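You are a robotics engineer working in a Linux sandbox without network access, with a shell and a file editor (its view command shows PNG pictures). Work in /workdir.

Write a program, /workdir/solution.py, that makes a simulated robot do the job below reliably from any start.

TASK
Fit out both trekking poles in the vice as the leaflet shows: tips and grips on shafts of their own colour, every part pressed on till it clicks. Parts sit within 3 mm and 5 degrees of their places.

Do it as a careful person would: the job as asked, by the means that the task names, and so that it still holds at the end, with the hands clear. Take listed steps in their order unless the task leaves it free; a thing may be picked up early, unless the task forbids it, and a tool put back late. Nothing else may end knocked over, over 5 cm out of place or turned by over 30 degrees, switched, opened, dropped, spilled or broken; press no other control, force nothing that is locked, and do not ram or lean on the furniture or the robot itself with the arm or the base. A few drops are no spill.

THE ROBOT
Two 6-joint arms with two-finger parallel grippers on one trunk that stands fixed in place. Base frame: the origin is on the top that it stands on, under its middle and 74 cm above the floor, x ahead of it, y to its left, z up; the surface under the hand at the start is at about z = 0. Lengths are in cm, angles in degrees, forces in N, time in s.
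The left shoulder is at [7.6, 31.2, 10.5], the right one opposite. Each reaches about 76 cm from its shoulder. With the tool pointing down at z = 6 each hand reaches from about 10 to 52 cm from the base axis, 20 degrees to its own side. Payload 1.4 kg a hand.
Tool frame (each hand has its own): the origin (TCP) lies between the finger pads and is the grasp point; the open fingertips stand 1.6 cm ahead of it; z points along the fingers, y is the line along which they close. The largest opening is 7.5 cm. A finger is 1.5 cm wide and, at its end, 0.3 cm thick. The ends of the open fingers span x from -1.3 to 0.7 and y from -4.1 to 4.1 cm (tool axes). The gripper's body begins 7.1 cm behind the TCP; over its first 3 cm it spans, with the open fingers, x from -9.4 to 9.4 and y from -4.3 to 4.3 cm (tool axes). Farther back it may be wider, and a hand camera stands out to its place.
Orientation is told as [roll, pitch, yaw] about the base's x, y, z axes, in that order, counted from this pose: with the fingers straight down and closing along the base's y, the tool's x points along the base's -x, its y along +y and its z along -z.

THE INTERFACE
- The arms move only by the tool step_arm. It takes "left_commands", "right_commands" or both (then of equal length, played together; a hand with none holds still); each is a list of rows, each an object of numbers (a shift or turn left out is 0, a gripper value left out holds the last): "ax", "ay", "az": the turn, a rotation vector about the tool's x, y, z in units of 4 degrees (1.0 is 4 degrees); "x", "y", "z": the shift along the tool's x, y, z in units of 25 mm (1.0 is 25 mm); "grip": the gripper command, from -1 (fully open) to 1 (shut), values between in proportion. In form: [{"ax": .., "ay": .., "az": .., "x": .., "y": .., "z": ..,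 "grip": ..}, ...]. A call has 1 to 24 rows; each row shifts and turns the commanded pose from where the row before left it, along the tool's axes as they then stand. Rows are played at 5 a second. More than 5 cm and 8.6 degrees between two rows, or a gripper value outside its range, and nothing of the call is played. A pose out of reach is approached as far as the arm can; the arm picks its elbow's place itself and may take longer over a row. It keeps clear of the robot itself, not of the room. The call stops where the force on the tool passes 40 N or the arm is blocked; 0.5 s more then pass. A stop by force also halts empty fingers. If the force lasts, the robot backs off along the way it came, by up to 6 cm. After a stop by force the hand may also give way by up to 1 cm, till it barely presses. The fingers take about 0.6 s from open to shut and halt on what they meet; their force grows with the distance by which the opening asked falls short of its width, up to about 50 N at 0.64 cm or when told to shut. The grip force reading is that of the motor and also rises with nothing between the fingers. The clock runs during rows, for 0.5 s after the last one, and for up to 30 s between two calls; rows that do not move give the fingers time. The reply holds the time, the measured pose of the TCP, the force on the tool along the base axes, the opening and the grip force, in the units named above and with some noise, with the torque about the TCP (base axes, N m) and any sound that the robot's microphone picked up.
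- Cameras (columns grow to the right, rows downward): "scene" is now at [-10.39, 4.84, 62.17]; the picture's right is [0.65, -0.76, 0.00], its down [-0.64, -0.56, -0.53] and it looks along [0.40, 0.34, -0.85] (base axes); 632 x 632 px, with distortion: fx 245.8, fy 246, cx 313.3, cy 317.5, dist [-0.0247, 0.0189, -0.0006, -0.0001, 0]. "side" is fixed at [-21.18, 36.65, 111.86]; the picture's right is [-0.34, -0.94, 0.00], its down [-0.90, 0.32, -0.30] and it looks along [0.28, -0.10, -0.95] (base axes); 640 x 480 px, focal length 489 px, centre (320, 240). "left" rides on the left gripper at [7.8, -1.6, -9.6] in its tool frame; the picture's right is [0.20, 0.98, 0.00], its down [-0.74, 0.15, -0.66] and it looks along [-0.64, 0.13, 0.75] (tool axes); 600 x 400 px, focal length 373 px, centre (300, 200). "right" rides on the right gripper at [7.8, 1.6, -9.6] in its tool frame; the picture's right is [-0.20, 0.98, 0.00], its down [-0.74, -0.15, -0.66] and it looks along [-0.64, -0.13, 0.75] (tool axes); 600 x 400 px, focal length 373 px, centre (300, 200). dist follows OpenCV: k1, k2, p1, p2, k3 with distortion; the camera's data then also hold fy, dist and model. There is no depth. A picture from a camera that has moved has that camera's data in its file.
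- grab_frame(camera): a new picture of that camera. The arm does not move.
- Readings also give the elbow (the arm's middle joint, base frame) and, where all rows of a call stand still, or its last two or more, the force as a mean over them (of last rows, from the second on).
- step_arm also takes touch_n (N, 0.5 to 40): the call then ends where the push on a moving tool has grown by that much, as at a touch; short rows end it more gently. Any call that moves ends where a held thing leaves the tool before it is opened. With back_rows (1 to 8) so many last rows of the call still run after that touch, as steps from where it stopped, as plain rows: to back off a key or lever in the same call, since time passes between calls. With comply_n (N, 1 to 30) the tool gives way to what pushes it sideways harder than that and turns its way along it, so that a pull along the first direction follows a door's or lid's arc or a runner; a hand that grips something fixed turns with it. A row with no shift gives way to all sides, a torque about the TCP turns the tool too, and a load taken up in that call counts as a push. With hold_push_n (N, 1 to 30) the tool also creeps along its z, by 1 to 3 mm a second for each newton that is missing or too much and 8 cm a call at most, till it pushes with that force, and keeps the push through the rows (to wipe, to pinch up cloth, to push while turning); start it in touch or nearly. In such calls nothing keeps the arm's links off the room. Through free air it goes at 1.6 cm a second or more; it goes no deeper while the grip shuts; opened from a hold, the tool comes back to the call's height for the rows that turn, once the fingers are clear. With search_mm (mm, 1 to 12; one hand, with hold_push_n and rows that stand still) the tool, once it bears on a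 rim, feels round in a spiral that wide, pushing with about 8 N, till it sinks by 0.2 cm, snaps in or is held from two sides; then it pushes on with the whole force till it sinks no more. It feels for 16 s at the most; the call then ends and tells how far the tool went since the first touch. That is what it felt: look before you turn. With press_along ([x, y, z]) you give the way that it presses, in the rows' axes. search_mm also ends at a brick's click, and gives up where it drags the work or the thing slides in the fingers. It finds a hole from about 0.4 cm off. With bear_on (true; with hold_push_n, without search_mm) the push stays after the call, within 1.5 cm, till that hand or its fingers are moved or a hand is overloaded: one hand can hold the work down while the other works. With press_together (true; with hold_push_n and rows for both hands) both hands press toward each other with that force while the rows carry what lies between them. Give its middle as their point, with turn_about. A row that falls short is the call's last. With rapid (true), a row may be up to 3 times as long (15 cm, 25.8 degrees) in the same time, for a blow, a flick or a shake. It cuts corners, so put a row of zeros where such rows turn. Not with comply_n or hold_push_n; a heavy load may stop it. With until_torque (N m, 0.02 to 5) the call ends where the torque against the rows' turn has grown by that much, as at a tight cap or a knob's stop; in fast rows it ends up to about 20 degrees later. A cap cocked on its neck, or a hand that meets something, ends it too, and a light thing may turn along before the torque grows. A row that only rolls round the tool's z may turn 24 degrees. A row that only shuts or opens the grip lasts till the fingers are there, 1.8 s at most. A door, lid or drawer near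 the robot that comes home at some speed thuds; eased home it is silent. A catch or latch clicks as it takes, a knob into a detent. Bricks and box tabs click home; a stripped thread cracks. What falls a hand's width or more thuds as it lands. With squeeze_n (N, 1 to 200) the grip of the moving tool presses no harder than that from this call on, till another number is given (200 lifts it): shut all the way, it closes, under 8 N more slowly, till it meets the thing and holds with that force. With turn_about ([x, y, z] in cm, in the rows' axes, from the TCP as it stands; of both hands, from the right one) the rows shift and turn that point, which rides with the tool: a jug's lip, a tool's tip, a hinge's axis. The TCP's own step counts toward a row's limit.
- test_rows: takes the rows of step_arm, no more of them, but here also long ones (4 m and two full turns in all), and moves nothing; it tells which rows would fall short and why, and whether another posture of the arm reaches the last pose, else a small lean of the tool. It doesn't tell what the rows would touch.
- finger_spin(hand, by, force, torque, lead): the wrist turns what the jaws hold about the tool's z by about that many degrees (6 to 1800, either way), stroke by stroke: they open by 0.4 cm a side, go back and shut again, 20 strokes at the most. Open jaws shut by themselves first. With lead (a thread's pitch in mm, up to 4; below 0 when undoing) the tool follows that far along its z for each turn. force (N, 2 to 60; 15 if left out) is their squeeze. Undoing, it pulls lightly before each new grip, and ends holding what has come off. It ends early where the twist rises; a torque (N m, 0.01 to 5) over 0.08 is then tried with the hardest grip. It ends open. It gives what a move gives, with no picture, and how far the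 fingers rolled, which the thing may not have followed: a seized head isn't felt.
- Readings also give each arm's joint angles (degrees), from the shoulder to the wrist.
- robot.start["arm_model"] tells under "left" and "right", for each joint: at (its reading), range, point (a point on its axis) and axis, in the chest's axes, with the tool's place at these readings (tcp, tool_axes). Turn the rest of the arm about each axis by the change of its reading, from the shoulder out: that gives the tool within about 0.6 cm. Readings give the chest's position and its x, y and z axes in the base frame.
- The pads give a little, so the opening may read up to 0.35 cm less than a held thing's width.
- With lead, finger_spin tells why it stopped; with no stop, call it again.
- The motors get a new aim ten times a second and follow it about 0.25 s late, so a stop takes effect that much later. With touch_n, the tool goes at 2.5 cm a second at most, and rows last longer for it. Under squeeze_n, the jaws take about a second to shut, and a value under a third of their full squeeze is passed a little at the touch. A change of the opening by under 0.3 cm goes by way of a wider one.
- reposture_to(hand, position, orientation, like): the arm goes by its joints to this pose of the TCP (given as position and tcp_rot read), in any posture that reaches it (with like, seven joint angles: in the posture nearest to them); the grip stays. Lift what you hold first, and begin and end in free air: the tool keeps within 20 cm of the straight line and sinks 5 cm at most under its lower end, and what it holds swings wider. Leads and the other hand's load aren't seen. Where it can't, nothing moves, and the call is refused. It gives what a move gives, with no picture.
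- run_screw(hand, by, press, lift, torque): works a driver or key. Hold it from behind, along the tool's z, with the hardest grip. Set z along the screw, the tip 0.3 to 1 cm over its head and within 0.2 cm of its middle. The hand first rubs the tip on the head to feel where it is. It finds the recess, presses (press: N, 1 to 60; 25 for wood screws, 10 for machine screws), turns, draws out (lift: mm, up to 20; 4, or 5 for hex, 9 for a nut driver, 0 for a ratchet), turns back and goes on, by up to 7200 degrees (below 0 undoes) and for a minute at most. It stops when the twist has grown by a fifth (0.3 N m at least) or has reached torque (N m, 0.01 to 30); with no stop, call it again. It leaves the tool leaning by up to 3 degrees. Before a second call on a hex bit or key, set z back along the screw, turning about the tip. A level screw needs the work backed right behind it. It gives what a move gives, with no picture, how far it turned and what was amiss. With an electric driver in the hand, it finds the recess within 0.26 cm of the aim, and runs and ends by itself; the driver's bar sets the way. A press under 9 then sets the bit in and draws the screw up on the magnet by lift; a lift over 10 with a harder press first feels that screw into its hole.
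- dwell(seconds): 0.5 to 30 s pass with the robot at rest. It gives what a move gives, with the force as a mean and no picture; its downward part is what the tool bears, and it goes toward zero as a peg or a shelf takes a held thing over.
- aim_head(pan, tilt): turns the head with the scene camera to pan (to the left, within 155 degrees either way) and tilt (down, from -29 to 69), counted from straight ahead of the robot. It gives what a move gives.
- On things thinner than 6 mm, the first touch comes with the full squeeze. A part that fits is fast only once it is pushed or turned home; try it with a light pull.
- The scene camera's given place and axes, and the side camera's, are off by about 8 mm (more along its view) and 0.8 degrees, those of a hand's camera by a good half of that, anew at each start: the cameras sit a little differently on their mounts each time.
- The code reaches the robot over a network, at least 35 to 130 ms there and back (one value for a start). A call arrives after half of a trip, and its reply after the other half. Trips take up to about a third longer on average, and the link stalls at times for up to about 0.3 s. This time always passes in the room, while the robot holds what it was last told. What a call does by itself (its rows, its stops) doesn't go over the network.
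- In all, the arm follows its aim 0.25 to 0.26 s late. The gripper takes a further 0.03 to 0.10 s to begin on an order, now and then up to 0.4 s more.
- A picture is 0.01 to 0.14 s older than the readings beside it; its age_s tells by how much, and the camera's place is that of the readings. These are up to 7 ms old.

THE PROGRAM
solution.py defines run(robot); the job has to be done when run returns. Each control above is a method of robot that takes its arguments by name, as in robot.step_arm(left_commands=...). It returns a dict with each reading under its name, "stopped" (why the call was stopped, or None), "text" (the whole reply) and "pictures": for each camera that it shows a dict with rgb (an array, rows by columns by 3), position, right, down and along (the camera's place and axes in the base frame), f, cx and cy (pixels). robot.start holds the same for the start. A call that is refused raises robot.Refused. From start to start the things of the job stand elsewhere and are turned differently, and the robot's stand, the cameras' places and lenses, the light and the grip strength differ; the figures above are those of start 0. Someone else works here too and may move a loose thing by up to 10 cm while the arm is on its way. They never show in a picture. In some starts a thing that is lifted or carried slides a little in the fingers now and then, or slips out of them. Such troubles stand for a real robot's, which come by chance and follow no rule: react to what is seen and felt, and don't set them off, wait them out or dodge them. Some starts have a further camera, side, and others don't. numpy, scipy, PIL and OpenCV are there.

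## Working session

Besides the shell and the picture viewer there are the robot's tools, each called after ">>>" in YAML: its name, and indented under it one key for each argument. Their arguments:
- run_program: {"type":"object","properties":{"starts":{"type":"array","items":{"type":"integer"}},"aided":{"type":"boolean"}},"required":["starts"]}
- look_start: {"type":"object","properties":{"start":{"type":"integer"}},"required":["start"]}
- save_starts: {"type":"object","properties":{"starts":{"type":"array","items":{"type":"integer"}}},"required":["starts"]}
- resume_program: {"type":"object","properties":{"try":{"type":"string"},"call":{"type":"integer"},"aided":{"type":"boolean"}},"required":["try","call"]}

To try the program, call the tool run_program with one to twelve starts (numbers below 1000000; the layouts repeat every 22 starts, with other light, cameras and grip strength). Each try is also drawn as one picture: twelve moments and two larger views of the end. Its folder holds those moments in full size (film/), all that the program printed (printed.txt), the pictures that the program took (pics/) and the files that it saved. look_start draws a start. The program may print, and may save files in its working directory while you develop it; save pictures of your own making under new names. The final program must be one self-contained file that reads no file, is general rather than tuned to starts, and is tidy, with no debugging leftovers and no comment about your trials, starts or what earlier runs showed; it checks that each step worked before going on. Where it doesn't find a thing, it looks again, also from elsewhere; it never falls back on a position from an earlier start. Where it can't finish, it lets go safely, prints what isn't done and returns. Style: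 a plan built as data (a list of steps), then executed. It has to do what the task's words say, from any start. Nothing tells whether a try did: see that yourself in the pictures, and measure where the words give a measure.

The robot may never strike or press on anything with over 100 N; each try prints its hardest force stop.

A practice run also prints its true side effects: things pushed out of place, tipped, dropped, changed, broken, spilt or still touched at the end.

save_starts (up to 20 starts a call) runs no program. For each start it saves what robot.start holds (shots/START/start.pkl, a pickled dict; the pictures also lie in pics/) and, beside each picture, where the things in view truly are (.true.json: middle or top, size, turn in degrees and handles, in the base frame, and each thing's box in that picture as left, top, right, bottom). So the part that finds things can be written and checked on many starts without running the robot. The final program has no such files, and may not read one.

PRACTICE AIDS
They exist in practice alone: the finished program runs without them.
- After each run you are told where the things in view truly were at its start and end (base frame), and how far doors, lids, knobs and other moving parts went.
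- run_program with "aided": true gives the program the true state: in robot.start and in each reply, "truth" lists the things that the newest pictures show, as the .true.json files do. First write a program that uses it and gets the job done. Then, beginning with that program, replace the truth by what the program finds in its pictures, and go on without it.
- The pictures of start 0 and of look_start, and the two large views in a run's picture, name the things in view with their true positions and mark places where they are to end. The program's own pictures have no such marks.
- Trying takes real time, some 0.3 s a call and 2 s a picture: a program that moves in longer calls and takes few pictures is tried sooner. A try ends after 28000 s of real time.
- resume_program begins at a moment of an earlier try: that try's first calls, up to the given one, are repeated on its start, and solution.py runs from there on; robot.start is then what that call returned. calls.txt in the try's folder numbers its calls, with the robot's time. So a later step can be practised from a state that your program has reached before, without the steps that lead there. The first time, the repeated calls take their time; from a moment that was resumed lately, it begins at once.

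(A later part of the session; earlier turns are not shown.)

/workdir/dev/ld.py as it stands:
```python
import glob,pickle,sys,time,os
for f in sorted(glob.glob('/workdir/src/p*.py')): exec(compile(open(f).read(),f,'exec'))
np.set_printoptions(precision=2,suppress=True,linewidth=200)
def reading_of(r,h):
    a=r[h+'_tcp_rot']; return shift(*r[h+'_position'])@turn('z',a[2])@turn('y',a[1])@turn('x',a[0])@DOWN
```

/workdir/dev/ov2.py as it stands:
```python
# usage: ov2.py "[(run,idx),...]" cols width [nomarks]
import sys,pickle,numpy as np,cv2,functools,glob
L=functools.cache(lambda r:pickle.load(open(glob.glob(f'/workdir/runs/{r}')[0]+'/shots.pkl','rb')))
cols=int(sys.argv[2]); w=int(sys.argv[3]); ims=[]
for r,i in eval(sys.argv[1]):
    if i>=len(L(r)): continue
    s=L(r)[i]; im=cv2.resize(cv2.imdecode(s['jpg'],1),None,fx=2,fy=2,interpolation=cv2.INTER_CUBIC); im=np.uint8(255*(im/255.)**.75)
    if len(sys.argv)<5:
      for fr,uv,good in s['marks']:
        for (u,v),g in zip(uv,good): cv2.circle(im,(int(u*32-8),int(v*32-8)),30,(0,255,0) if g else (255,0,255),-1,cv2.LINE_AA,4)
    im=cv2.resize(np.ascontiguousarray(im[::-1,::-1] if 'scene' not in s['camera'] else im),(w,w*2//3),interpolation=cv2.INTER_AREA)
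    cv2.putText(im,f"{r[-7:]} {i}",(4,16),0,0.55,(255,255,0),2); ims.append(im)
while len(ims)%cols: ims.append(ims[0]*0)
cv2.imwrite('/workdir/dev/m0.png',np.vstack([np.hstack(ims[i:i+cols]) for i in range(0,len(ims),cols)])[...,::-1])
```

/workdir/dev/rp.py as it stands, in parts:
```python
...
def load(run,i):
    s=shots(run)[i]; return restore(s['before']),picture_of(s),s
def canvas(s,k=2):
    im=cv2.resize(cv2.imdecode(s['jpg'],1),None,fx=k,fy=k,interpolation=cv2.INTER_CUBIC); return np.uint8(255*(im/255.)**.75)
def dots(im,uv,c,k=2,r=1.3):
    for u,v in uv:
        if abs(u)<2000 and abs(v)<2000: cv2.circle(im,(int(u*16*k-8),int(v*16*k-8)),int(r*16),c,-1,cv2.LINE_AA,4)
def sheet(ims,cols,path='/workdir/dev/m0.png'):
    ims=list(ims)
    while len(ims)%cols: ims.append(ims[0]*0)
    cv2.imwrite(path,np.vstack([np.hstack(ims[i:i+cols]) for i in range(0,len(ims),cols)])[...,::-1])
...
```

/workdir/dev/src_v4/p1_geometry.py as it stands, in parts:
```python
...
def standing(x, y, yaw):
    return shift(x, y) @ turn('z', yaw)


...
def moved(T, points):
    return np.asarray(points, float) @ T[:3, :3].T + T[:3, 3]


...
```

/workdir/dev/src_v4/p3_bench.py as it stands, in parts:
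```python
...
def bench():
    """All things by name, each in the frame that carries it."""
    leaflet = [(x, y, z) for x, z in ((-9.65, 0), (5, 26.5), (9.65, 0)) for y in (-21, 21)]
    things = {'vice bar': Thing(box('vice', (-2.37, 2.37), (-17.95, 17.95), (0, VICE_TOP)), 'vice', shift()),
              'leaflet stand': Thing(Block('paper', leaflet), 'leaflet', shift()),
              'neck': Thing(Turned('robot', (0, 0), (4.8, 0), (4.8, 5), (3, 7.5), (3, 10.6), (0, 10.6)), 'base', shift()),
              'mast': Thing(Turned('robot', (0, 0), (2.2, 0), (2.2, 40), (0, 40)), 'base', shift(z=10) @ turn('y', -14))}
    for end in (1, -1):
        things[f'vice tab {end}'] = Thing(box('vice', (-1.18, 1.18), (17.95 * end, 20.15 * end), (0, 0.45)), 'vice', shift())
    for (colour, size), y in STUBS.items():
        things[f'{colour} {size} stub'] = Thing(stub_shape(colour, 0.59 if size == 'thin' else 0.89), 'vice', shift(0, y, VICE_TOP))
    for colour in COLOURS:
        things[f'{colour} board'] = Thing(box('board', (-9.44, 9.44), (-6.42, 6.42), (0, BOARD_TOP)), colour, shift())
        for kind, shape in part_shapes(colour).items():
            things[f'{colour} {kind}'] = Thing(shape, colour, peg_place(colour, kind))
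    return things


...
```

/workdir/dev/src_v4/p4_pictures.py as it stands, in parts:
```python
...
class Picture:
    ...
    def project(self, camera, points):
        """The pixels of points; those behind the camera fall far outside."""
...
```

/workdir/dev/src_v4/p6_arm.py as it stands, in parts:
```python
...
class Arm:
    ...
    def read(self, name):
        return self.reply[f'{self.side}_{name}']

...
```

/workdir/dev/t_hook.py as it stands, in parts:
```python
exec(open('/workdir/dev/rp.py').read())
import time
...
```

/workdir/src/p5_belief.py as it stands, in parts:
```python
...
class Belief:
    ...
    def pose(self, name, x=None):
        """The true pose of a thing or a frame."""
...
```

View /workdir/runs/018_start25/film.png

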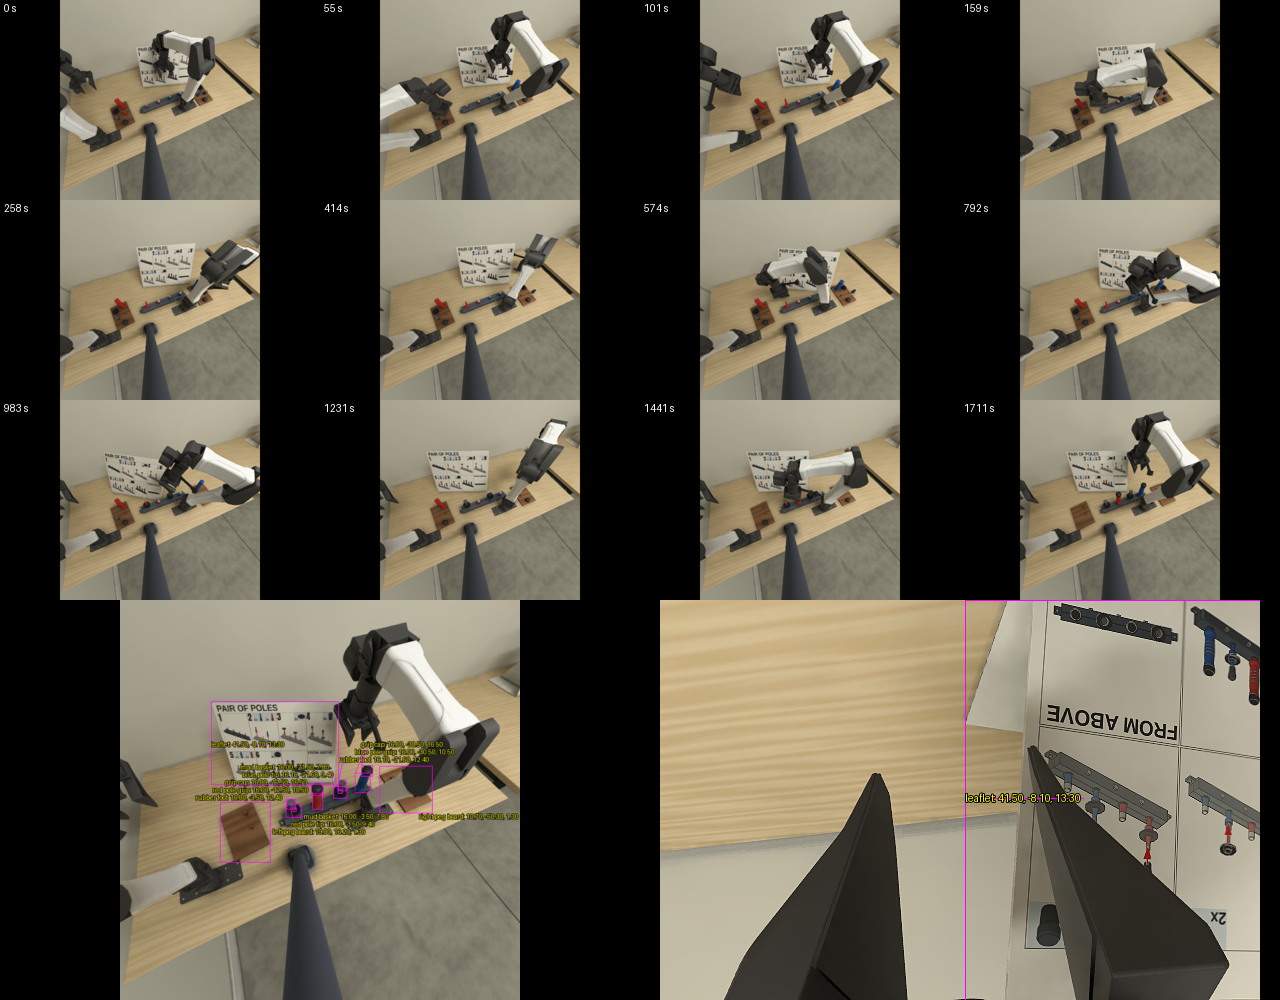

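```bash
cd /workdir; awk '/t=79[0-9] /{f=1} /t=99[0-9] /{f=0} f' runs/018_start25/log.txt | grep "  #\|route\|slipped\|choose" | cut -c1-120 | awk '!/touch_n/' | head -120
```

```text
  #505 t=792 R 1 rows  grip 0.04 [ 13.29 -21.75  17.81] F [ 0.9 -0.2  0.6] w 3.58 0.1 
route [17.81 13.   13.   12.28]
  #506 t=795 R 7 rows   [ 14.58 -20.33  13.07] F [ 0.9 -1.   1.7] w 3.58 0.1 
  #507 t=796 R 3 rows   [ 13.62 -21.49  12.96] F [-0.4  0.8  0.3] w 3.58 0.1 
  #508 t=797 R 3 rows   [ 13.61 -21.6   12.36] F [-1.   1.1  0.8] w 3.58 0.0 
  #514 t=802 R 1 rows  grip 1.00 [ 13.59 -21.43   9.3 ] F [ 0.5 -0.1 -0.2] w 1.53 52.6 
  #515 t=803 R 6 rows   [ 13.77 -21.39  12.21] F [-0.2  0.9 -1.7] w 1.53 53.1 
route [12.22 11.84]
route [12.22 11.84]
  #518 t=808 R 15 rows   [ 15.42 -21.56  11.77] F [-0.4  0.8  0.3] w 1.53 53.2 
  #525 t=816 R 2 rows   [ 15.42 -21.4    9.09] F [ 3.8  2.1 15.5] w 1.53 53.2 
  #526 t=817 R 2 rows   [ 15.42 -21.4    8.91] F [ 3.2  0.4 12.2] w 1.53 52.9 
  #527 t=818 R 2 rows   [ 15.43 -21.41   8.73] F [ 2.8  0.6 13. ] w 1.53 53.4 {'heard': 'snap'}
  #528 t=819 R 1 rows  grip 0.04 [ 15.26 -21.41   8.51] F [-0.2 -0.9  1.2] w 3.62 0.0 
  #529 t=820 R 2 rows   [ 15.33 -21.4    9.91] F [ 0.6 -0.8 -1.9] w 3.62 0.0 
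route [ 9.91 10.   22.  ]
  #531 t=827 R 4 rows   [ 17.1  -19.76  10.06] F [1.  0.3 0. ] w 3.62 0.1 
  #532 t=831 R 16 rows   [ 23.18 -38.13  22.05] F [ 0.   0.7 -1.8] w 3.62 0.0 
route [22.05  4.91]
route [22.05 16.72]
choose red basket left lean 0 hold 2.1 twist 91
route [22.05 16.88]
route [22.05 16.88]
  #536 t=836 L 16 rows   [19.18 20.44 16.87] F [0.4 0.7 0.4] w 3.04 0.0 
route [16.86 10.    4.91]
route [16.86 16.72]
choose red basket left lean 0 hold 2.1 twist 91
  #540 t=844 L 1 rows  grip -0.71 [19.17 20.44 16.87] F [0.5 0.5 0.7] w 6.45 0.1 
route [16.87 10.    4.91]
  #541 t=852 L 23 rows   [21.41 20.83 10.12] F [ 1.5 -1.6  1.1] w 6.45 0.1 
  #542 t=854 L 5 rows   [23.09 19.93  4.98] F [0.3 0.3 0.9] w 6.45 0.0 
  #548 t=859 L 1 rows  grip 1.00 [23.1  19.68  2.8 ] F [ 1.5 -0.8  0.6] w 4.77 53.0 
  #549 t=861 L 6 rows   [23.33 19.67  5.68] F [-0.3  0.1 -1.3] w 4.77 52.7 
route [ 5.67 10.   16.7  16.7 ]
route [ 5.67 10.   16.7  16.7 ]
  #552 t=865 L 5 rows   [21.37 20.74 10.08] F [-0.8  0.1 -1.4] w 4.77 53.1 
  #553 t=868 L 16 rows   [16.32 16.07 13.43] F [-0.5  0.5 -1.3] w 4.77 52.8 
  #554 t=872 L 16 rows   [11.88 13.02 16.77] F [-0.6  0.9 -1.5] w 4.77 53.2 
  #555 t=875 L 9 rows   [16.84 -2.44 16.82] F [-0.1 -0.2  0.5] w 4.77 53.6 
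  #557 t=877 L 3 rows  grip -0.67 [16.87 -2.31 15.33] F [ 0.6 -2.9  0.8] w 6.25 0.0 {'stopped': 'the held thing left the
TROUBLE in mount it has slipped out of the fingers
red basket: it has slipped out of the fingers
  #558 t=879 L 7 rows   [17.02 -2.35 17.98] F [ 0.  -0.8 -1. ] w 6.25 0.0 
route [17.98 16.73]
route [17.98 16.73]
  #560 t=881 L 5 rows   [15.23  3.32 16.69] F [ 0.2 -0.3  1.8] w 6.25 0.0 
route [16.68 13.87]
route [16.68 13.87]
  #563 t=896 L 10 rows   [15.19  3.04 14.02] F [ 1.1 -0.9  0.9] w 6.25 0.1 
route [14.  11.4 11.4]
route [14.   14.   16.74]
choose red basket left lean 10 hold 2.0 twist 0
  #567 t=911 L 1 rows  grip -0.71 [15.2   3.   14.04] F [-0.1 -0.2  0.6] w 6.36 0.1 
route [14.04 11.4  11.4 ]
  #568 t=914 L 10 rows   [11.6  12.85 11.37] F [ 0.5 -2.1  0.3] w 6.36 0.0 
  #569 t=916 L 9 rows   [16.93 -2.02 11.32] F [-1.3  1.6 -0.3] w 6.36 0.1 
  #577 t=923 L 1 rows  grip 1.00 [16.61 -2.19  9.49] F [ 1.1 -1.5  1.1] w 4.78 53.0 
  #579 t=924 L 2 rows   [16.68 -2.16  9.33] F [ 1.3 -0.2 -0.1] w 4.78 52.6 {'heard': 'snap'}
  #580 t=925 L 1 rows  grip -0.71 [16.63 -2.16  9.23] F [ 0.1  1.8 -1. ] w 6.35 0.0 
  #581 t=926 L 2 rows   [16.61 -2.18 10.61] F [ 0.2 -1.4 -0.9] w 6.35 0.1 
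route [10.58 10.58 22.  ]
  #583 t=933 L 9 rows   [11.5  12.77 10.64] F [ 0.9 -1.2  0.7] w 6.35 0.1 
  #584 t=938 L 20 rows   [24.88 33.3  22.08] F [-0.3 -1.1 -1.3] w 6.35 0.1 
route [22.05 22.  ]
  #585 t=940 R 6 rows   [ 24.67 -33.35  21.94] F [-2.1 -0.4 -2.1] w 3.62 0.0 
route [21.94 19.    5.23]
route [21.94 16.52]
choose blue basket right lean -0 hold 2.1 twist 14
route [21.94 17.12]
route [21.94 17.12]
  #589 t=946 R 16 rows   [ 10.55 -43.97  17.29] F [0.4 0.6 0.4] w 3.62 0.1 
route [17.27 19.    5.22]
route [17.27 19.   16.51]
choose blue basket right lean -0 hold 2.1 twist 14
  #593 t=955 R 1 rows  grip -0.71 [ 10.54 -43.96  17.29] F [ 0.2  0.3 -0.5] w 6.42 0.1 
route [17.29 19.    5.22]
  #594 t=958 R 7 rows   [ 15.04 -53.84  18.96] F [ 0.3 -1.  -0.6] w 6.42 0.0 
  #595 t=960 R 8 rows   [ 15.   -53.9    5.15] F [-0.8 -0.3  0.9] w 6.42 0.0 
  #603 t=967 R 1 rows  grip 1.00 [ 15.01 -54.02   3.24] F [0.2 0.2 0.3] w 4.77 53.2 
  #604 t=968 R 6 rows   [ 14.98 -54.11   6.15] F [ 0.2 -0.1 -1.5] w 4.77 53.4 
route [ 6.13 19.   16.46]
route [ 6.13 19.   16.46]
  #607 t=973 R 8 rows   [ 15.01 -54.11  19.08] F [ 0.   0.7 -1.9] w 4.77 53.0 
  #608 t=978 R 23 rows   [ 15.07 -21.65  16.36] F [0.5 0.6 0.5] w 4.77 53.3 
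  #610 t=981 R 3 rows  grip -0.67 [ 15.24 -21.71  15.46] F [-0.5  0.9  0.3] w 6.25 0.0 {'stopped': 'the held thing left 
TROUBLE in mount it has slipped out of the fingers
blue basket: it has slipped out of the fingers
  #611 t=983 R 11 rows   [ 15.33 -21.75  18.43] F [-0.4 -1.8 -0.9] w 6.25 0.1 
route [18.43 16.68]
route [18.43 16.68]
  #613 t=985 R 3 rows   [ 14.08 -22.75  16.7 ] F [-0.8  0.3  1.5] w 6.25 0.1 
route [16.67 13.67]
route [16.67 13.67]
  #616 t=1002 R 11 rows   [ 15.53 -21.53  13.69] F [-0.3 -1.8 -0.2] w 6.25 0.0 
route [13.68 11.3 ]
route [13.68 16.52]
choose blue basket right lean -0 hold 2.1 twist -0
  #620 t=1021 R 1 rows  grip -0.71 [ 15.55 -21.57  13.68] F [0.6 0.5 1.2] w 6.43 0.1 
route [13.68 11.3 ]
  #621 t=1024 R 10 rows   [ 15.55 -21.58  11.35] F [-0.7  2.6  2.9] w 6.41 0.0 
  #629 t=1030 R 1 rows  grip 1.00 [ 15.41 -21.64   9.24] F [0.4 1.1 0.7] w 4.76 52.2 
  #631 t=1032 R 2 rows   [ 15.39 -21.67   9.09] F [-0.6  0.6  3.1] w 4.76 53.4 {'heard': 'snap'}
  #632 t=1033 R 1 rows  grip -0.71 [ 15.48 -21.58   9.02] F [-1.  -0.6  1. ] w 6.38 0.1 
  #633 t=1034 R 2 rows   [ 15.52 -21.48  10.49] F [-0.6 -1.8 -1.4] w 6.33 0.1 
route [10.46 13.   13.   13.    7.4 ]
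route [10.46 17.8 ]
choose red foot right lean 15 hold 3.1 twist -0
route [10.46 17.46 17.28]
route [10.46 17.46 17.28]
  #638 t=1044 R 6 rows   [ 15.58 -21.49  17.62] F [-0.3  0.1 -0.9] w 6.33 0.1 
  #639 t=1047 R 16 rows   [14.14  4.64 17.21] F [-0.8 -2.4 -1.3] w 6.33 0.0 
route [17.16 10.    7.46]
route [17.16 17.82]
choose red foot right lean 15 hold 3.1 twist -0
  #643 t=1052 R 1 rows  grip -0.15 [14.16  4.67 17.16] F [ 0.   0.3 -0.3] w 4.26 0.0 
route [17.16  7.46]
  #644 t=1054 R 10 rows   [15.7  18.82  7.39] F [0.7 6.8 1.1] w 4.26 0.0 
  #650 t=1059 R 1 rows  grip 1.00 [15.95 18.8   4.86] F [-1.  -3.1 -0.2] w 2.42 52.7 
  #651 t=1061 R 6 rows   [15.89 18.64  7.82] F [-1.5 -6.  -1. ] w 2.42 53.0 
route [ 7.82 17.85]
```

```bash
cd /workdir; export OMP_NUM_THREADS=1; ls runs/018_start25/film; cat > dev/t_leaf.py <<'P'
exec(open('/workdir/dev/rp.py').read())
ims=[]
for i in (12,28,113,114,123,124,130,131,137,138,145,152):
    B,pic,s=load('018_start25',i); im=canvas(s,1); cam=B.pose(pic.camera)
    for c,P in (((0,255,0),(39.8,-29,-17)),((255,0,255),(41.5,-8.1,-22))):
        sh=B.things['leaflet stand'].shape
        pts=np.concatenate([np.linspace(a,b,30) for a,b,_,_ in sh.ridges])
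        dots(im,pic.project(cam,moved(standing(*P),pts)),c,1,1.5)
    im=cv2.resize(np.ascontiguousarray(im[::-1,::-1]),(390,260)); cv2.putText(im,f'{i} {pic.camera}',(4,16),0,.5,(255,255,0),2); ims.append(im)
sheet(ims,4)
P
python3 dev/t_leaf.py
```

```text
00_0s.png
01_55s.png
02_101s.png
03_159s.png
04_258s.png
05_414s.png
06_574s.png
07_792s.png
08_983s.png
09_1231s.png
10_1441s.png
11_1711s.png
```

View /workdir/dev/m0.png

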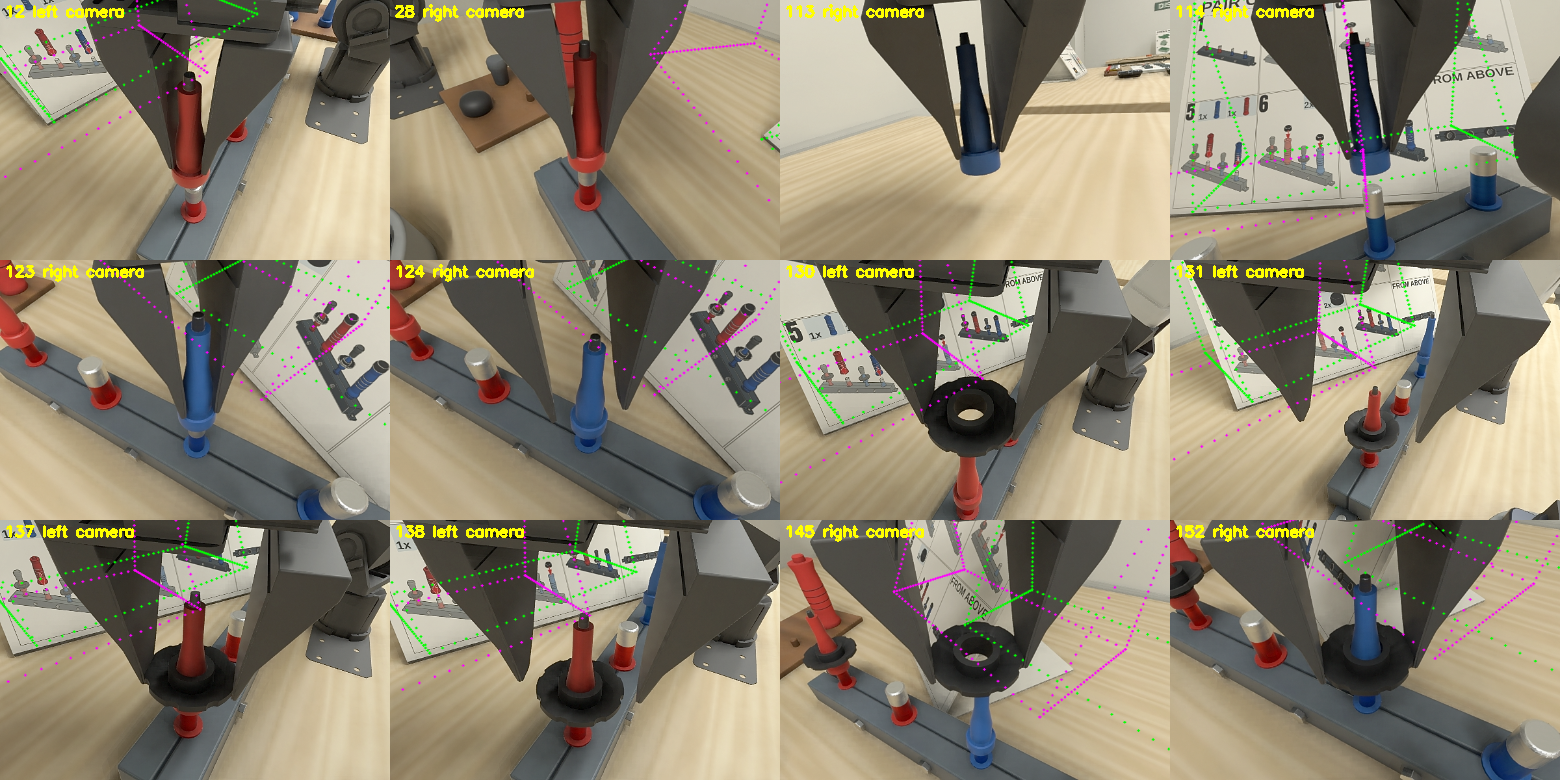

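```bash
cd /workdir; export OMP_NUM_THREADS=1; sed -i 's/for i in (12,28.*$/for i in eval(sys.argv[1]):/' dev/t_leaf.py; python3 dev/t_leaf.py "(72,74,79,80,81,82,85,86,88,95,102,106)"; awk '/pic71 part/{f=1} /pic88 /{f=0} f' runs/018_start25/log.txt | grep "  #\|route\|slipped\|choose\|set_down\|TROU" | cut -c1-120 | awk '!/touch_n/' | head -60
```

```text
route [ 4.7  10.    4.47]
set_down blue tip
route [ 4.72 10.    4.46]
  #245 t=410 R 5 rows   [ 11.31 -61.84  10.09] F [-0.5 -0.7 -1.4] w 1.42 53.2 
  #246 t=414 R 15 rows   [ 33.48 -59.46   4.78] F [-1.1 -0.1 -0.9] w 1.42 52.9 
  #250 t=420 R 1 rows  grip 0.04 [ 33.67 -60.05   1.94] F [ 1.2 -2.   3.3] w 3.55 0.0 
  #251 t=421 R 2 rows   [ 33.44 -59.63   3.06] F [ 0.2 -0.4 -0.4] w 3.55 0.0 
route []
route []
route []
route []
route []
route []
route []
route []
route []
route []
route []
route []
route []
route []
route []
route []
route []
route []
route []
route []
TROUBLE in confirm there is no place to look from
TROUBLE in confirm there is no place to look from
TROUBLE in take there is no place to look from
TROUBLE in take there is no place to look from
  #272 t=447 R 7 rows   [ 33.46 -59.7    5.99] F [ 0.5 -2.6  0.9] w 3.55 0.0 
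route []
route []
route []
route []
route []
route []
route []
route []
route []
route []
route []
route []
route []
route []
route []
route []
route []
route []
route []
route []
TROUBLE in confirm there is no place to look from
TROUBLE in confirm there is no place to look from
TROUBLE in take there is no place to look from
TROUBLE in take there is no place to look from
  #293 t=474 R 7 rows   [ 33.41 -59.68   8.6 ] F [ 0.8  0.5 -0.6] w 3.55 0.0 
route []
route []
route []
```

View /workdir/dev/m0.png

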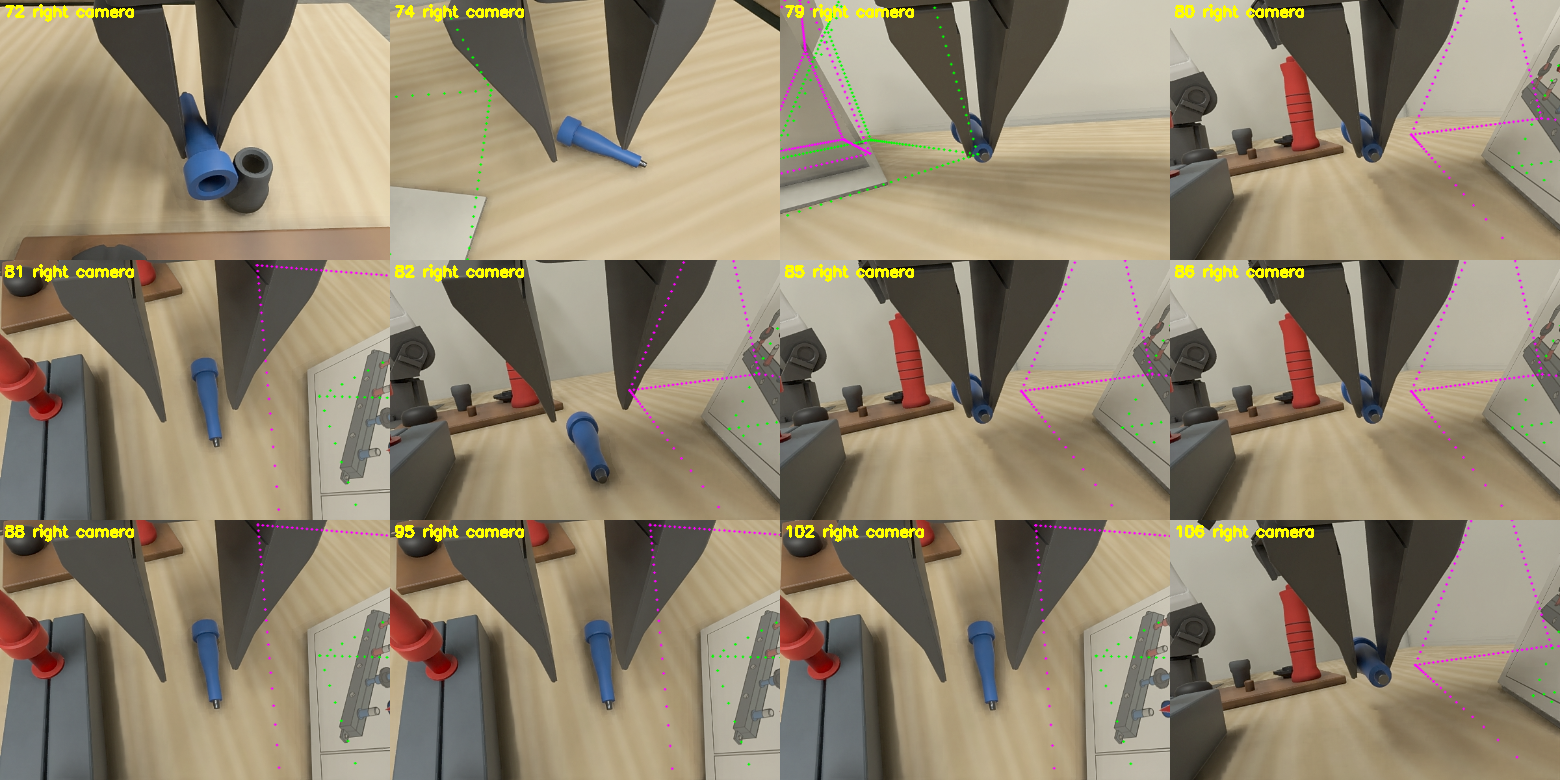

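```bash
cd /workdir; export OMP_NUM_THREADS=1; python3 dev/ov2.py "[('018_start30',i) for i in (12,14,17,19,77,79)]" 3 520 nomarks; awk '/pic12 /{f=1} /pic21 /{f=0} f' runs/018_start30/log.txt | grep -v "route\|  #\|n=0" | cut -c1-130 | tail -22;  awk '/pic77 /{f=1} f' runs/018_start30/log.txt | cut -c1-150 | uniq -c | head -50
```

```text
patches []
overview
    pic15 evidence
patches [array([15.56, 30.59,  3.2 ])]
examine red tip 17
    pic16 vice  [-0.   -0.02  0.01  0.03 -0.07 -0.15] ok 0.95 n=93 
    pic16 red   [ 0.  0.  0. -0.  0.  0.] FAILED 1.00 n=15 
    pic17 evidence
patches [array([17.05, 30.97,  3.2 ])]
examine red tip 15.36
    pic18 vice  [ 0.01 -0.01 -0.    0.02 -0.05 -0.07] ok 0.95 n=123 
    pic18 red   [-0. -0.  0. -0.  0.  0.] FAILED 1.00 n=18 
    pic19 evidence
patches [array([16.95, 30.95,  3.2 ])]
    pic19 part  [-0.  0.  0.  0. -0. -0.] FAILED 0.39 n=33 
    pic19 part  [ 0. -0.  0. -0. -0.  0.] FAILED 0.30 n=33 
    pic19 part  [0. 0. 0. 0. 0. 0.] FAILED 0.12 n=40 
    pic19 part  [ 0.  0.  0. -0.  0.  0.] FAILED 0.03 n=32 
    pic19 part  [ 0. -0.  0. -0.  0.  0.] FAILED 0.18 n=34 
examine red tip 17
    pic20 vice  [ 0.02 -0.05 -0.   -0.08 -0.04  0.02] ok 0.99 n=84 
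    pic20 red   [ 0.02  0.01  0.    0.    0.06 -0.08] ok 0.99 n=201 
      1     pic77 evidence
      1 patches []
      1 examine red tip 17
      1   #212 t=368 R 1 rows  grip -1.00 [ -7.23 -37.4   18.76] F [ 0.1 -0.9  0.2] w 7.49 0.2 
      2 route [18.76 17.03]
      1   #214 t=373 R 19 rows   [  9.29 -46.73  18.14] F [-0.2 -0.1 -0.5] w 7.49 0.0 
      1   #215 t=378 R 19 rows   [ 25.04 -32.74  17.11] F [-0.4  0.1 -1. ] w 7.49 0.0 
      1     pic78 vice  [-0.  0.  0.  0.  0.  0.] FAILED 0.00 n=0 
      1     pic78 red   [ 0. -0.  0.  0. -0.  0.] FAILED 0.00 n=0 
      1     pic78 blue  [0. 0. 0. 0. 0. 0.] FAILED 0.29 n=7 
      1     pic79 evidence
      1 patches []
      2 TROUBLE in take it is nowhere to be seen
      1 red tip: it is nowhere to be seen
      1 recover red tip
      1   #217 t=381 R 8 rows   [ 25.09 -32.74  19.91] F [-1.4  1.  -2.2] w 7.49 0.1 
      1 take red tip
      1   refused: eaches the last pose from here; it does with the tool turned by [5.0, 24.0, 18.0] degrees about the base axes)
      1   refused: reaches the last pose from here; it does with the tool turned by [12.0, 7.0, 6.0] degrees about the base axes)
      1   refused: eaches the last pose from here; it does with the tool turned by [-5.0, 12.0, 7.0] degrees about the base axes)
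      1   refused: reaches the last pose from here; it does with the tool turned by [7.0, 10.0, 9.0] degrees about the base axes)
      1   refused: m would meet the other arm; short by 2.3 cm and 4.0 degrees; another posture of the arm reaches the last pose)
      1   refused: eaches the last pose from here; it does with the tool turned by [5.0, 24.0, 18.0] degrees about the base axes)
      1   refused: reaches the last pose from here; it does with the tool turned by [6.0, 12.0, 7.0] degrees about the base axes)
      1 TROUBLE in seek_on_stub there is no place to look from
      2 TROUBLE in take there is no place to look from
      1 red tip: there is no place to look from
      1 recover red tip
      1   #225 t=384 R 11 rows   [ 25.03 -32.69  22.67] F [1.3 0.  1.6] w 7.49 0.0 
      1 take red tip
      1   refused: eaches the last pose from here; it does with the tool turned by [5.0, 24.0, 18.0] degrees about the base axes)
      1   refused: reaches the last pose from here; it does with the tool turned by [12.0, 7.0, 6.0] degrees about the base axes)
      1   refused: eaches the last pose from here; it does with the tool turned by [-5.0, 12.0, 7.0] degrees about the base axes)
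      1   refused: reaches the last pose from here; it does with the tool turned by [7.0, 10.0, 9.0] degrees about the base axes)
      1   refused: m would meet the other arm; short by 2.2 cm and 3.0 degrees; another posture of the arm reaches the last pose)
      1   refused: eaches the last pose from here; it does with the tool turned by [5.0, 24.0, 18.0] degrees about the base axes)
      1   refused: reaches the last pose from here; it does with the tool turned by [6.0, 12.0, 7.0] degrees about the base axes)
      1 TROUBLE in seek_on_stub there is no place to look from
      2 TROUBLE in take there is no place to look from
      1 red tip: there is no place to look from
      1 recover red tip
      1   #233 t=387 R 6 rows   [ 25.15 -32.72  25.  ] F [ 0.4  0.4 -0.4] w 7.49 0.0 
      1 take red tip
      1   refused: eaches the last pose from here; it does with the tool turned by [5.0, 24.0, 18.0] degrees about the base axes)
      1   refused: reaches the last pose from here; it does with the tool turned by [12.0, 7.0, 6.0] degrees about the base axes)
      1   refused: eaches the last pose from here; it does with the tool turned by [-5.0, 12.0, 7.0] degrees about the base axes)
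      1   refused: reaches the last pose from here; it does with the tool turned by [7.0, 10.0, 9.0] degrees about the base axes)
      1   refused: m would meet the other arm; short by 2.2 cm and 3.0 degrees; another posture of the arm reaches the last pose)
      1   refused: eaches the last pose from here; it does with the tool turned by [5.0, 24.0, 18.0] degrees about the base axes)
      1   refused: reaches the last pose from here; it does with the tool turned by [6.0, 12.0, 7.0] degrees about the base axes)
```

View /workdir/dev/m0.png

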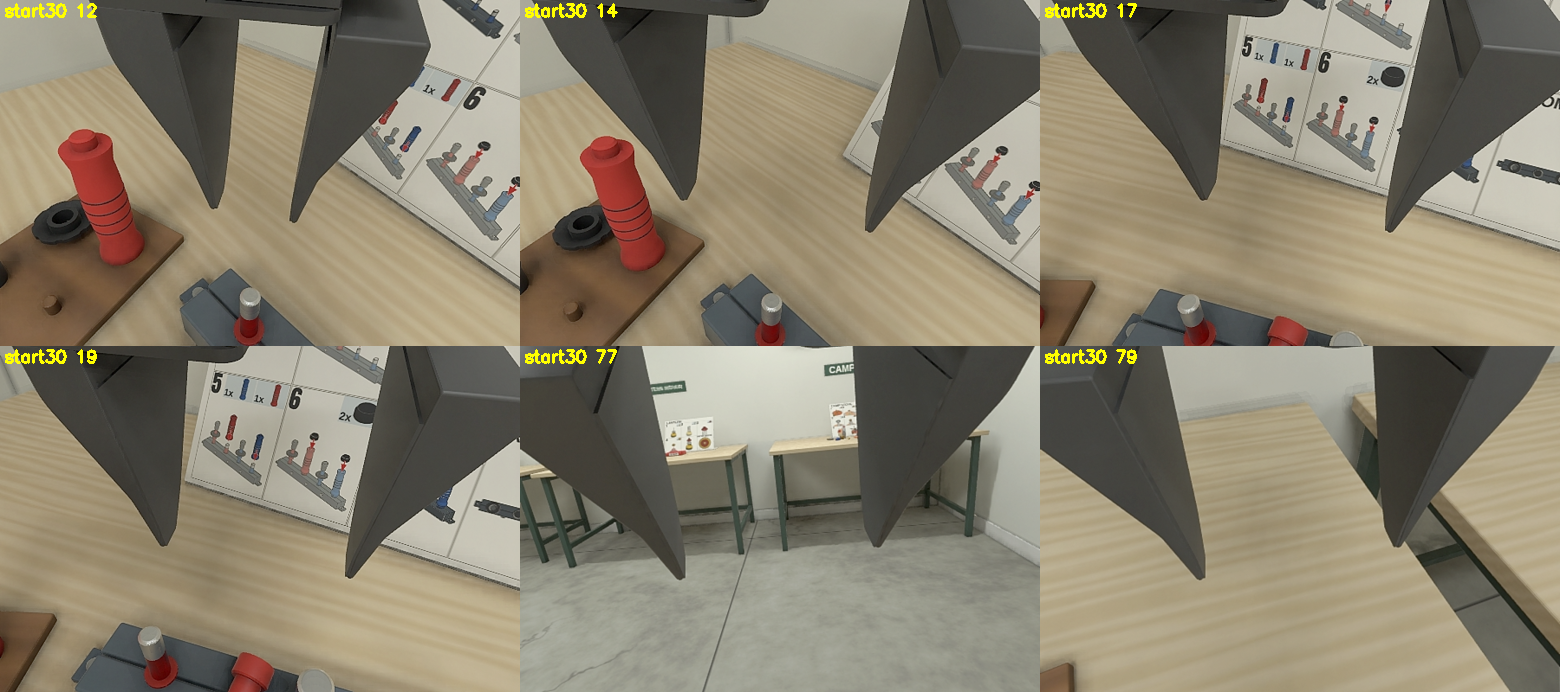

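```bash
cd /workdir; awk '/pic55 /{f=1} /pic61 /{f=0} f' runs/018_start49/log.txt | grep -v "route\|shading" | cut -c1-200 | head -70;  python3 dev/ov2.py "[('018_start49',i) for i in (55,56,57)]" 3 520 nomarks
```

```text
    pic55 part  [-0.02  0.03 -0.01  0.12 -0.09 -0.  ] ok 0.85 n=134 
  #209 t=385 R 1 rows  grip 1.00 [ 15.29 -20.57   9.69] F [-1.4 -0.2  0.1] w 4.97 50.4 {'heard': 'snap'}
    pic56 part  [-0.07  0.    0.    0.36  0.22  0.  ] ok 0.85 n=97 
    BELIEF blue basket [ 16.69 -21.69   7.95] foot 7.15 tilt 0.7 TRUE ([16.0, -21.5, 7.9], 0, [7.1, 8.7])
press blue basket
  #211 t=386 R 2 rows   [ 15.26 -20.62   9.64] F [-1.2  1.4  8.1] w 4.97 49.9 
  #212 t=387 R 2 rows   [ 15.27 -20.66   9.45] F [-2.2  0.7 12.6] w 4.97 49.6 
  #213 t=388 R 2 rows   [ 15.26 -20.67   9.42] F [-2.2  0.2 15.2] w 4.97 50.0 
  #214 t=390 R 4 rows   [ 15.16 -20.73   9.26] F [-4.5 -0.9 23.8] w 4.97 51.0 
  #215 t=392 R 4 rows   [ 15.2  -20.63   9.42] F [ 0.1 -0.6 13.8] w 4.97 50.5 {'stopped': 'stopped in row 4 (right hand): the force on the tool passed its limit at 40 N (the readings are from after th
TROUBLE in press the arm was stopped: stopped in row 4 (right hand): the force on the tool passed its limit at 40 N (the readings are from after the stop); the commanded pose is now the measured one
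blue basket: the arm was stopped: stopped in row 4 (right hand): the force on the tool passed its limit at 40 N (the readings are from after the stop); the commanded pose is now the measured one
recover blue basket
press blue basket
  #216 t=393 R 2 rows   [ 15.2  -20.67   9.38] F [-3.3 -0.1 22.9] w 4.97 50.1 {'stops so far': '1, the hardest at 40 N'}
  #217 t=394 R 4 rows   [ 15.11 -20.73   9.24] F [-2.6 -2.6 24.6] w 4.97 49.5 {'stops so far': '1, the hardest at 40 N'}
  #218 t=396 R 4 rows   [ 15.15 -20.63   9.44] F [-0.5  0.1 12. ] w 4.97 50.2 {'stopped': 'stopped in row 4 (right hand): the force on the tool passed its limit at 40 N (the readings are from after th
TROUBLE in press the arm was stopped: stopped in row 4 (right hand): the force on the tool passed its limit at 40 N (the readings are from after the stop); the commanded pose is now the measured one
blue basket: the arm was stopped: stopped in row 4 (right hand): the force on the tool passed its limit at 40 N (the readings are from after the stop); the commanded pose is now the measured one
recover blue basket
press blue basket
  #219 t=397 R 2 rows   [ 15.13 -20.62   9.43] F [ 0.  -1.1 17.8] w 4.97 49.8 {'stops so far': '2, the hardest at 40 N'}
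  #220 t=398 R 4 rows   [ 15.05 -20.77   9.18] F [-3.8 -2.  29.4] w 4.97 50.1 {'stops so far': '2, the hardest at 40 N'}
  #221 t=400 R 4 rows   [ 15.18 -20.68   9.43] F [-0.6  0.2 12.8] w 4.97 49.9 {'stopped': 'stopped in row 4 (right hand): the force on the tool passed its limit at 41 N (the readings are from after th
TROUBLE in press the arm was stopped: stopped in row 4 (right hand): the force on the tool passed its limit at 41 N (the readings are from after the stop); the commanded pose is now the measured one
blue basket: the arm was stopped: stopped in row 4 (right hand): the force on the tool passed its limit at 41 N (the readings are from after the stop); the commanded pose is now the measured one
recover blue basket
press blue basket
  #222 t=401 R 2 rows   [ 15.15 -20.69   9.4 ] F [-2.2 -1.9 23.3] w 4.97 50.4 {'stops so far': '3, the hardest at 41 N'}
  #223 t=402 R 4 rows   [ 15.04 -20.76   9.2 ] F [-2.9 -3.2 29.7] w 4.97 49.9 {'stops so far': '3, the hardest at 41 N'}
  #224 t=404 R 4 rows   [ 15.16 -20.65   9.43] F [-1.1  0.7 13.1] w 4.97 50.3 {'stopped': 'stopped in row 4 (right hand): the force on the tool passed its limit at 42 N (the readings are from after th
TROUBLE in press the arm was stopped: stopped in row 4 (right hand): the force on the tool passed its limit at 42 N (the readings are from after the stop); the commanded pose is now the measured one
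blue basket: the arm was stopped: stopped in row 4 (right hand): the force on the tool passed its limit at 42 N (the readings are from after the stop); the commanded pose is now the measured one
recover blue basket
press blue basket
  #225 t=405 R 2 rows   [ 15.12 -20.65   9.4 ] F [-2.8 -1.6 22.4] w 4.97 50.0 {'stops so far': '4, the hardest at 42 N'}
  #226 t=406 R 4 rows   [ 15.06 -20.77   9.23] F [-5.2 -4.6 26.1] w 4.97 49.7 {'stops so far': '4, the hardest at 42 N'}
  #227 t=408 R 4 rows   [ 15.18 -20.69   9.46] F [-0.9  0.4 12.8] w 4.97 50.2 {'stopped': 'stopped in row 4 (right hand): the force on the tool passed its limit at 42 N (the readings are from after th
TROUBLE in press the arm was stopped: stopped in row 4 (right hand): the force on the tool passed its limit at 42 N (the readings are from after the stop); the commanded pose is now the measured one
blue basket: the arm was stopped: stopped in row 4 (right hand): the force on the tool passed its limit at 42 N (the readings are from after the stop); the commanded pose is now the measured one
recover blue basket
press blue basket
  #228 t=409 R 2 rows   [ 15.13 -20.68   9.42] F [-2.4 -1.8 21.8] w 4.97 49.5 {'stops so far': '5, the hardest at 42 N'}
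  #229 t=410 R 4 rows   [ 15.1  -20.8    9.23] F [-4.8 -2.1 25.9] w 4.97 49.4 {'stops so far': '5, the hardest at 42 N'}
  #230 t=412 R 4 rows   [ 15.17 -20.71   9.46] F [-1.4  0.7 12.4] w 4.97 49.7 {'stopped': 'stopped in row 4 (right hand): the force on the tool passed its limit at 42 N (the readings are from after th
TROUBLE in press the arm was stopped: stopped in row 4 (right hand): the force on the tool passed its limit at 42 N (the readings are from after the stop); the commanded pose is now the measured one
blue basket: the arm was stopped: stopped in row 4 (right hand): the force on the tool passed its limit at 42 N (the readings are from after the stop); the commanded pose is now the measured one
recover blue basket
press blue basket
  #231 t=413 R 2 rows   [ 15.14 -20.7    9.44] F [-2.5 -1.8 21.1] w 4.97 50.1 {'stops so far': '6, the hardest at 42 N'}
  #232 t=414 R 4 rows   [ 15.07 -20.79   9.2 ] F [-4.3 -4.  26.5] w 4.97 49.6 {'stops so far': '6, the hardest at 42 N'}
  #233 t=415 R 4 rows   [ 15.18 -20.71   9.46] F [-0.9 -0.5 12.8] w 4.97 50.1 {'stopped': 'stopped in row 4 (right hand): the force on the tool passed its limit at 42 N (the readings are from after th
TROUBLE in press the arm was stopped: stopped in row 4 (right hand): the force on the tool passed its limit at 42 N (the readings are from after the stop); the commanded pose is now the measured one
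blue basket: the arm was stopped: stopped in row 4 (right hand): the force on the tool passed its limit at 42 N (the readings are from after the stop); the commanded pose is now the measured one
recover blue basket
press blue basket
  #234 t=416 R 2 rows   [ 15.15 -20.71   9.43] F [-3.2 -2.6 21.5] w 4.97 50.0 {'stops so far': '7, the hardest at 42 N'}
  #235 t=418 R 4 rows   [ 15.07 -20.8    9.2 ] F [-4.4 -4.2 29.4] w 4.97 50.4 {'stops so far': '7, the hardest at 42 N'}
  #236 t=419 R 4 rows   [ 15.15 -20.68   9.48] F [-1.1 -1.1 13.3] w 4.97 50.1 {'stopped': 'stopped in row 4 (right hand): the force on the tool passed its limit at 41 N (the readings are from after th
TROUBLE in press the arm was stopped: stopped in row 4 (right hand): the force on the tool passed its limit at 41 N (the readings are from after the stop); the commanded pose is now the measured one
blue basket: the arm was stopped: stopped in row 4 (right hand): the force on the tool passed its limit at 41 N (the readings are from after the stop); the commanded pose is now the measured one
recover blue basket
press blue basket
  #237 t=420 R 2 rows   [ 15.17 -20.74   9.43] F [-3.8 -1.4 21.9] w 4.97 49.9 {'stops so far': '8, the hardest at 42 N'}
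  #238 t=421 R 2 rows   [ 15.07 -20.73   9.33] F [-2.7 -3.3 23.9] w 4.97 50.1 {'stops so far': '8, the hardest at 42 N'}
  #239 t=422 R 2 rows   [ 15.08 -20.82   9.22] F [-6.2 -3.6 31. ] w 4.97 49.7 {'stops so far': '8, the hardest at 42 N'}
holds_fast blue basket
  #240 t=423 R 2 rows   [ 15.13 -20.72   9.41] F [-2.5 -3.1 23.1] w 4.97 49.8 {'stops so far': '8, the hardest at 42 N'}
  #241 t=429 R 24 rows {'touch_n': 18}  [ 15.44 -20.69  16.03] F [-0.2 -1.2 -2.1] w 4.97 49.8 {'heard': 'pop', 'stops so far': '8, the hardest at 42 N'}
TROUBLE in press it did not click
```

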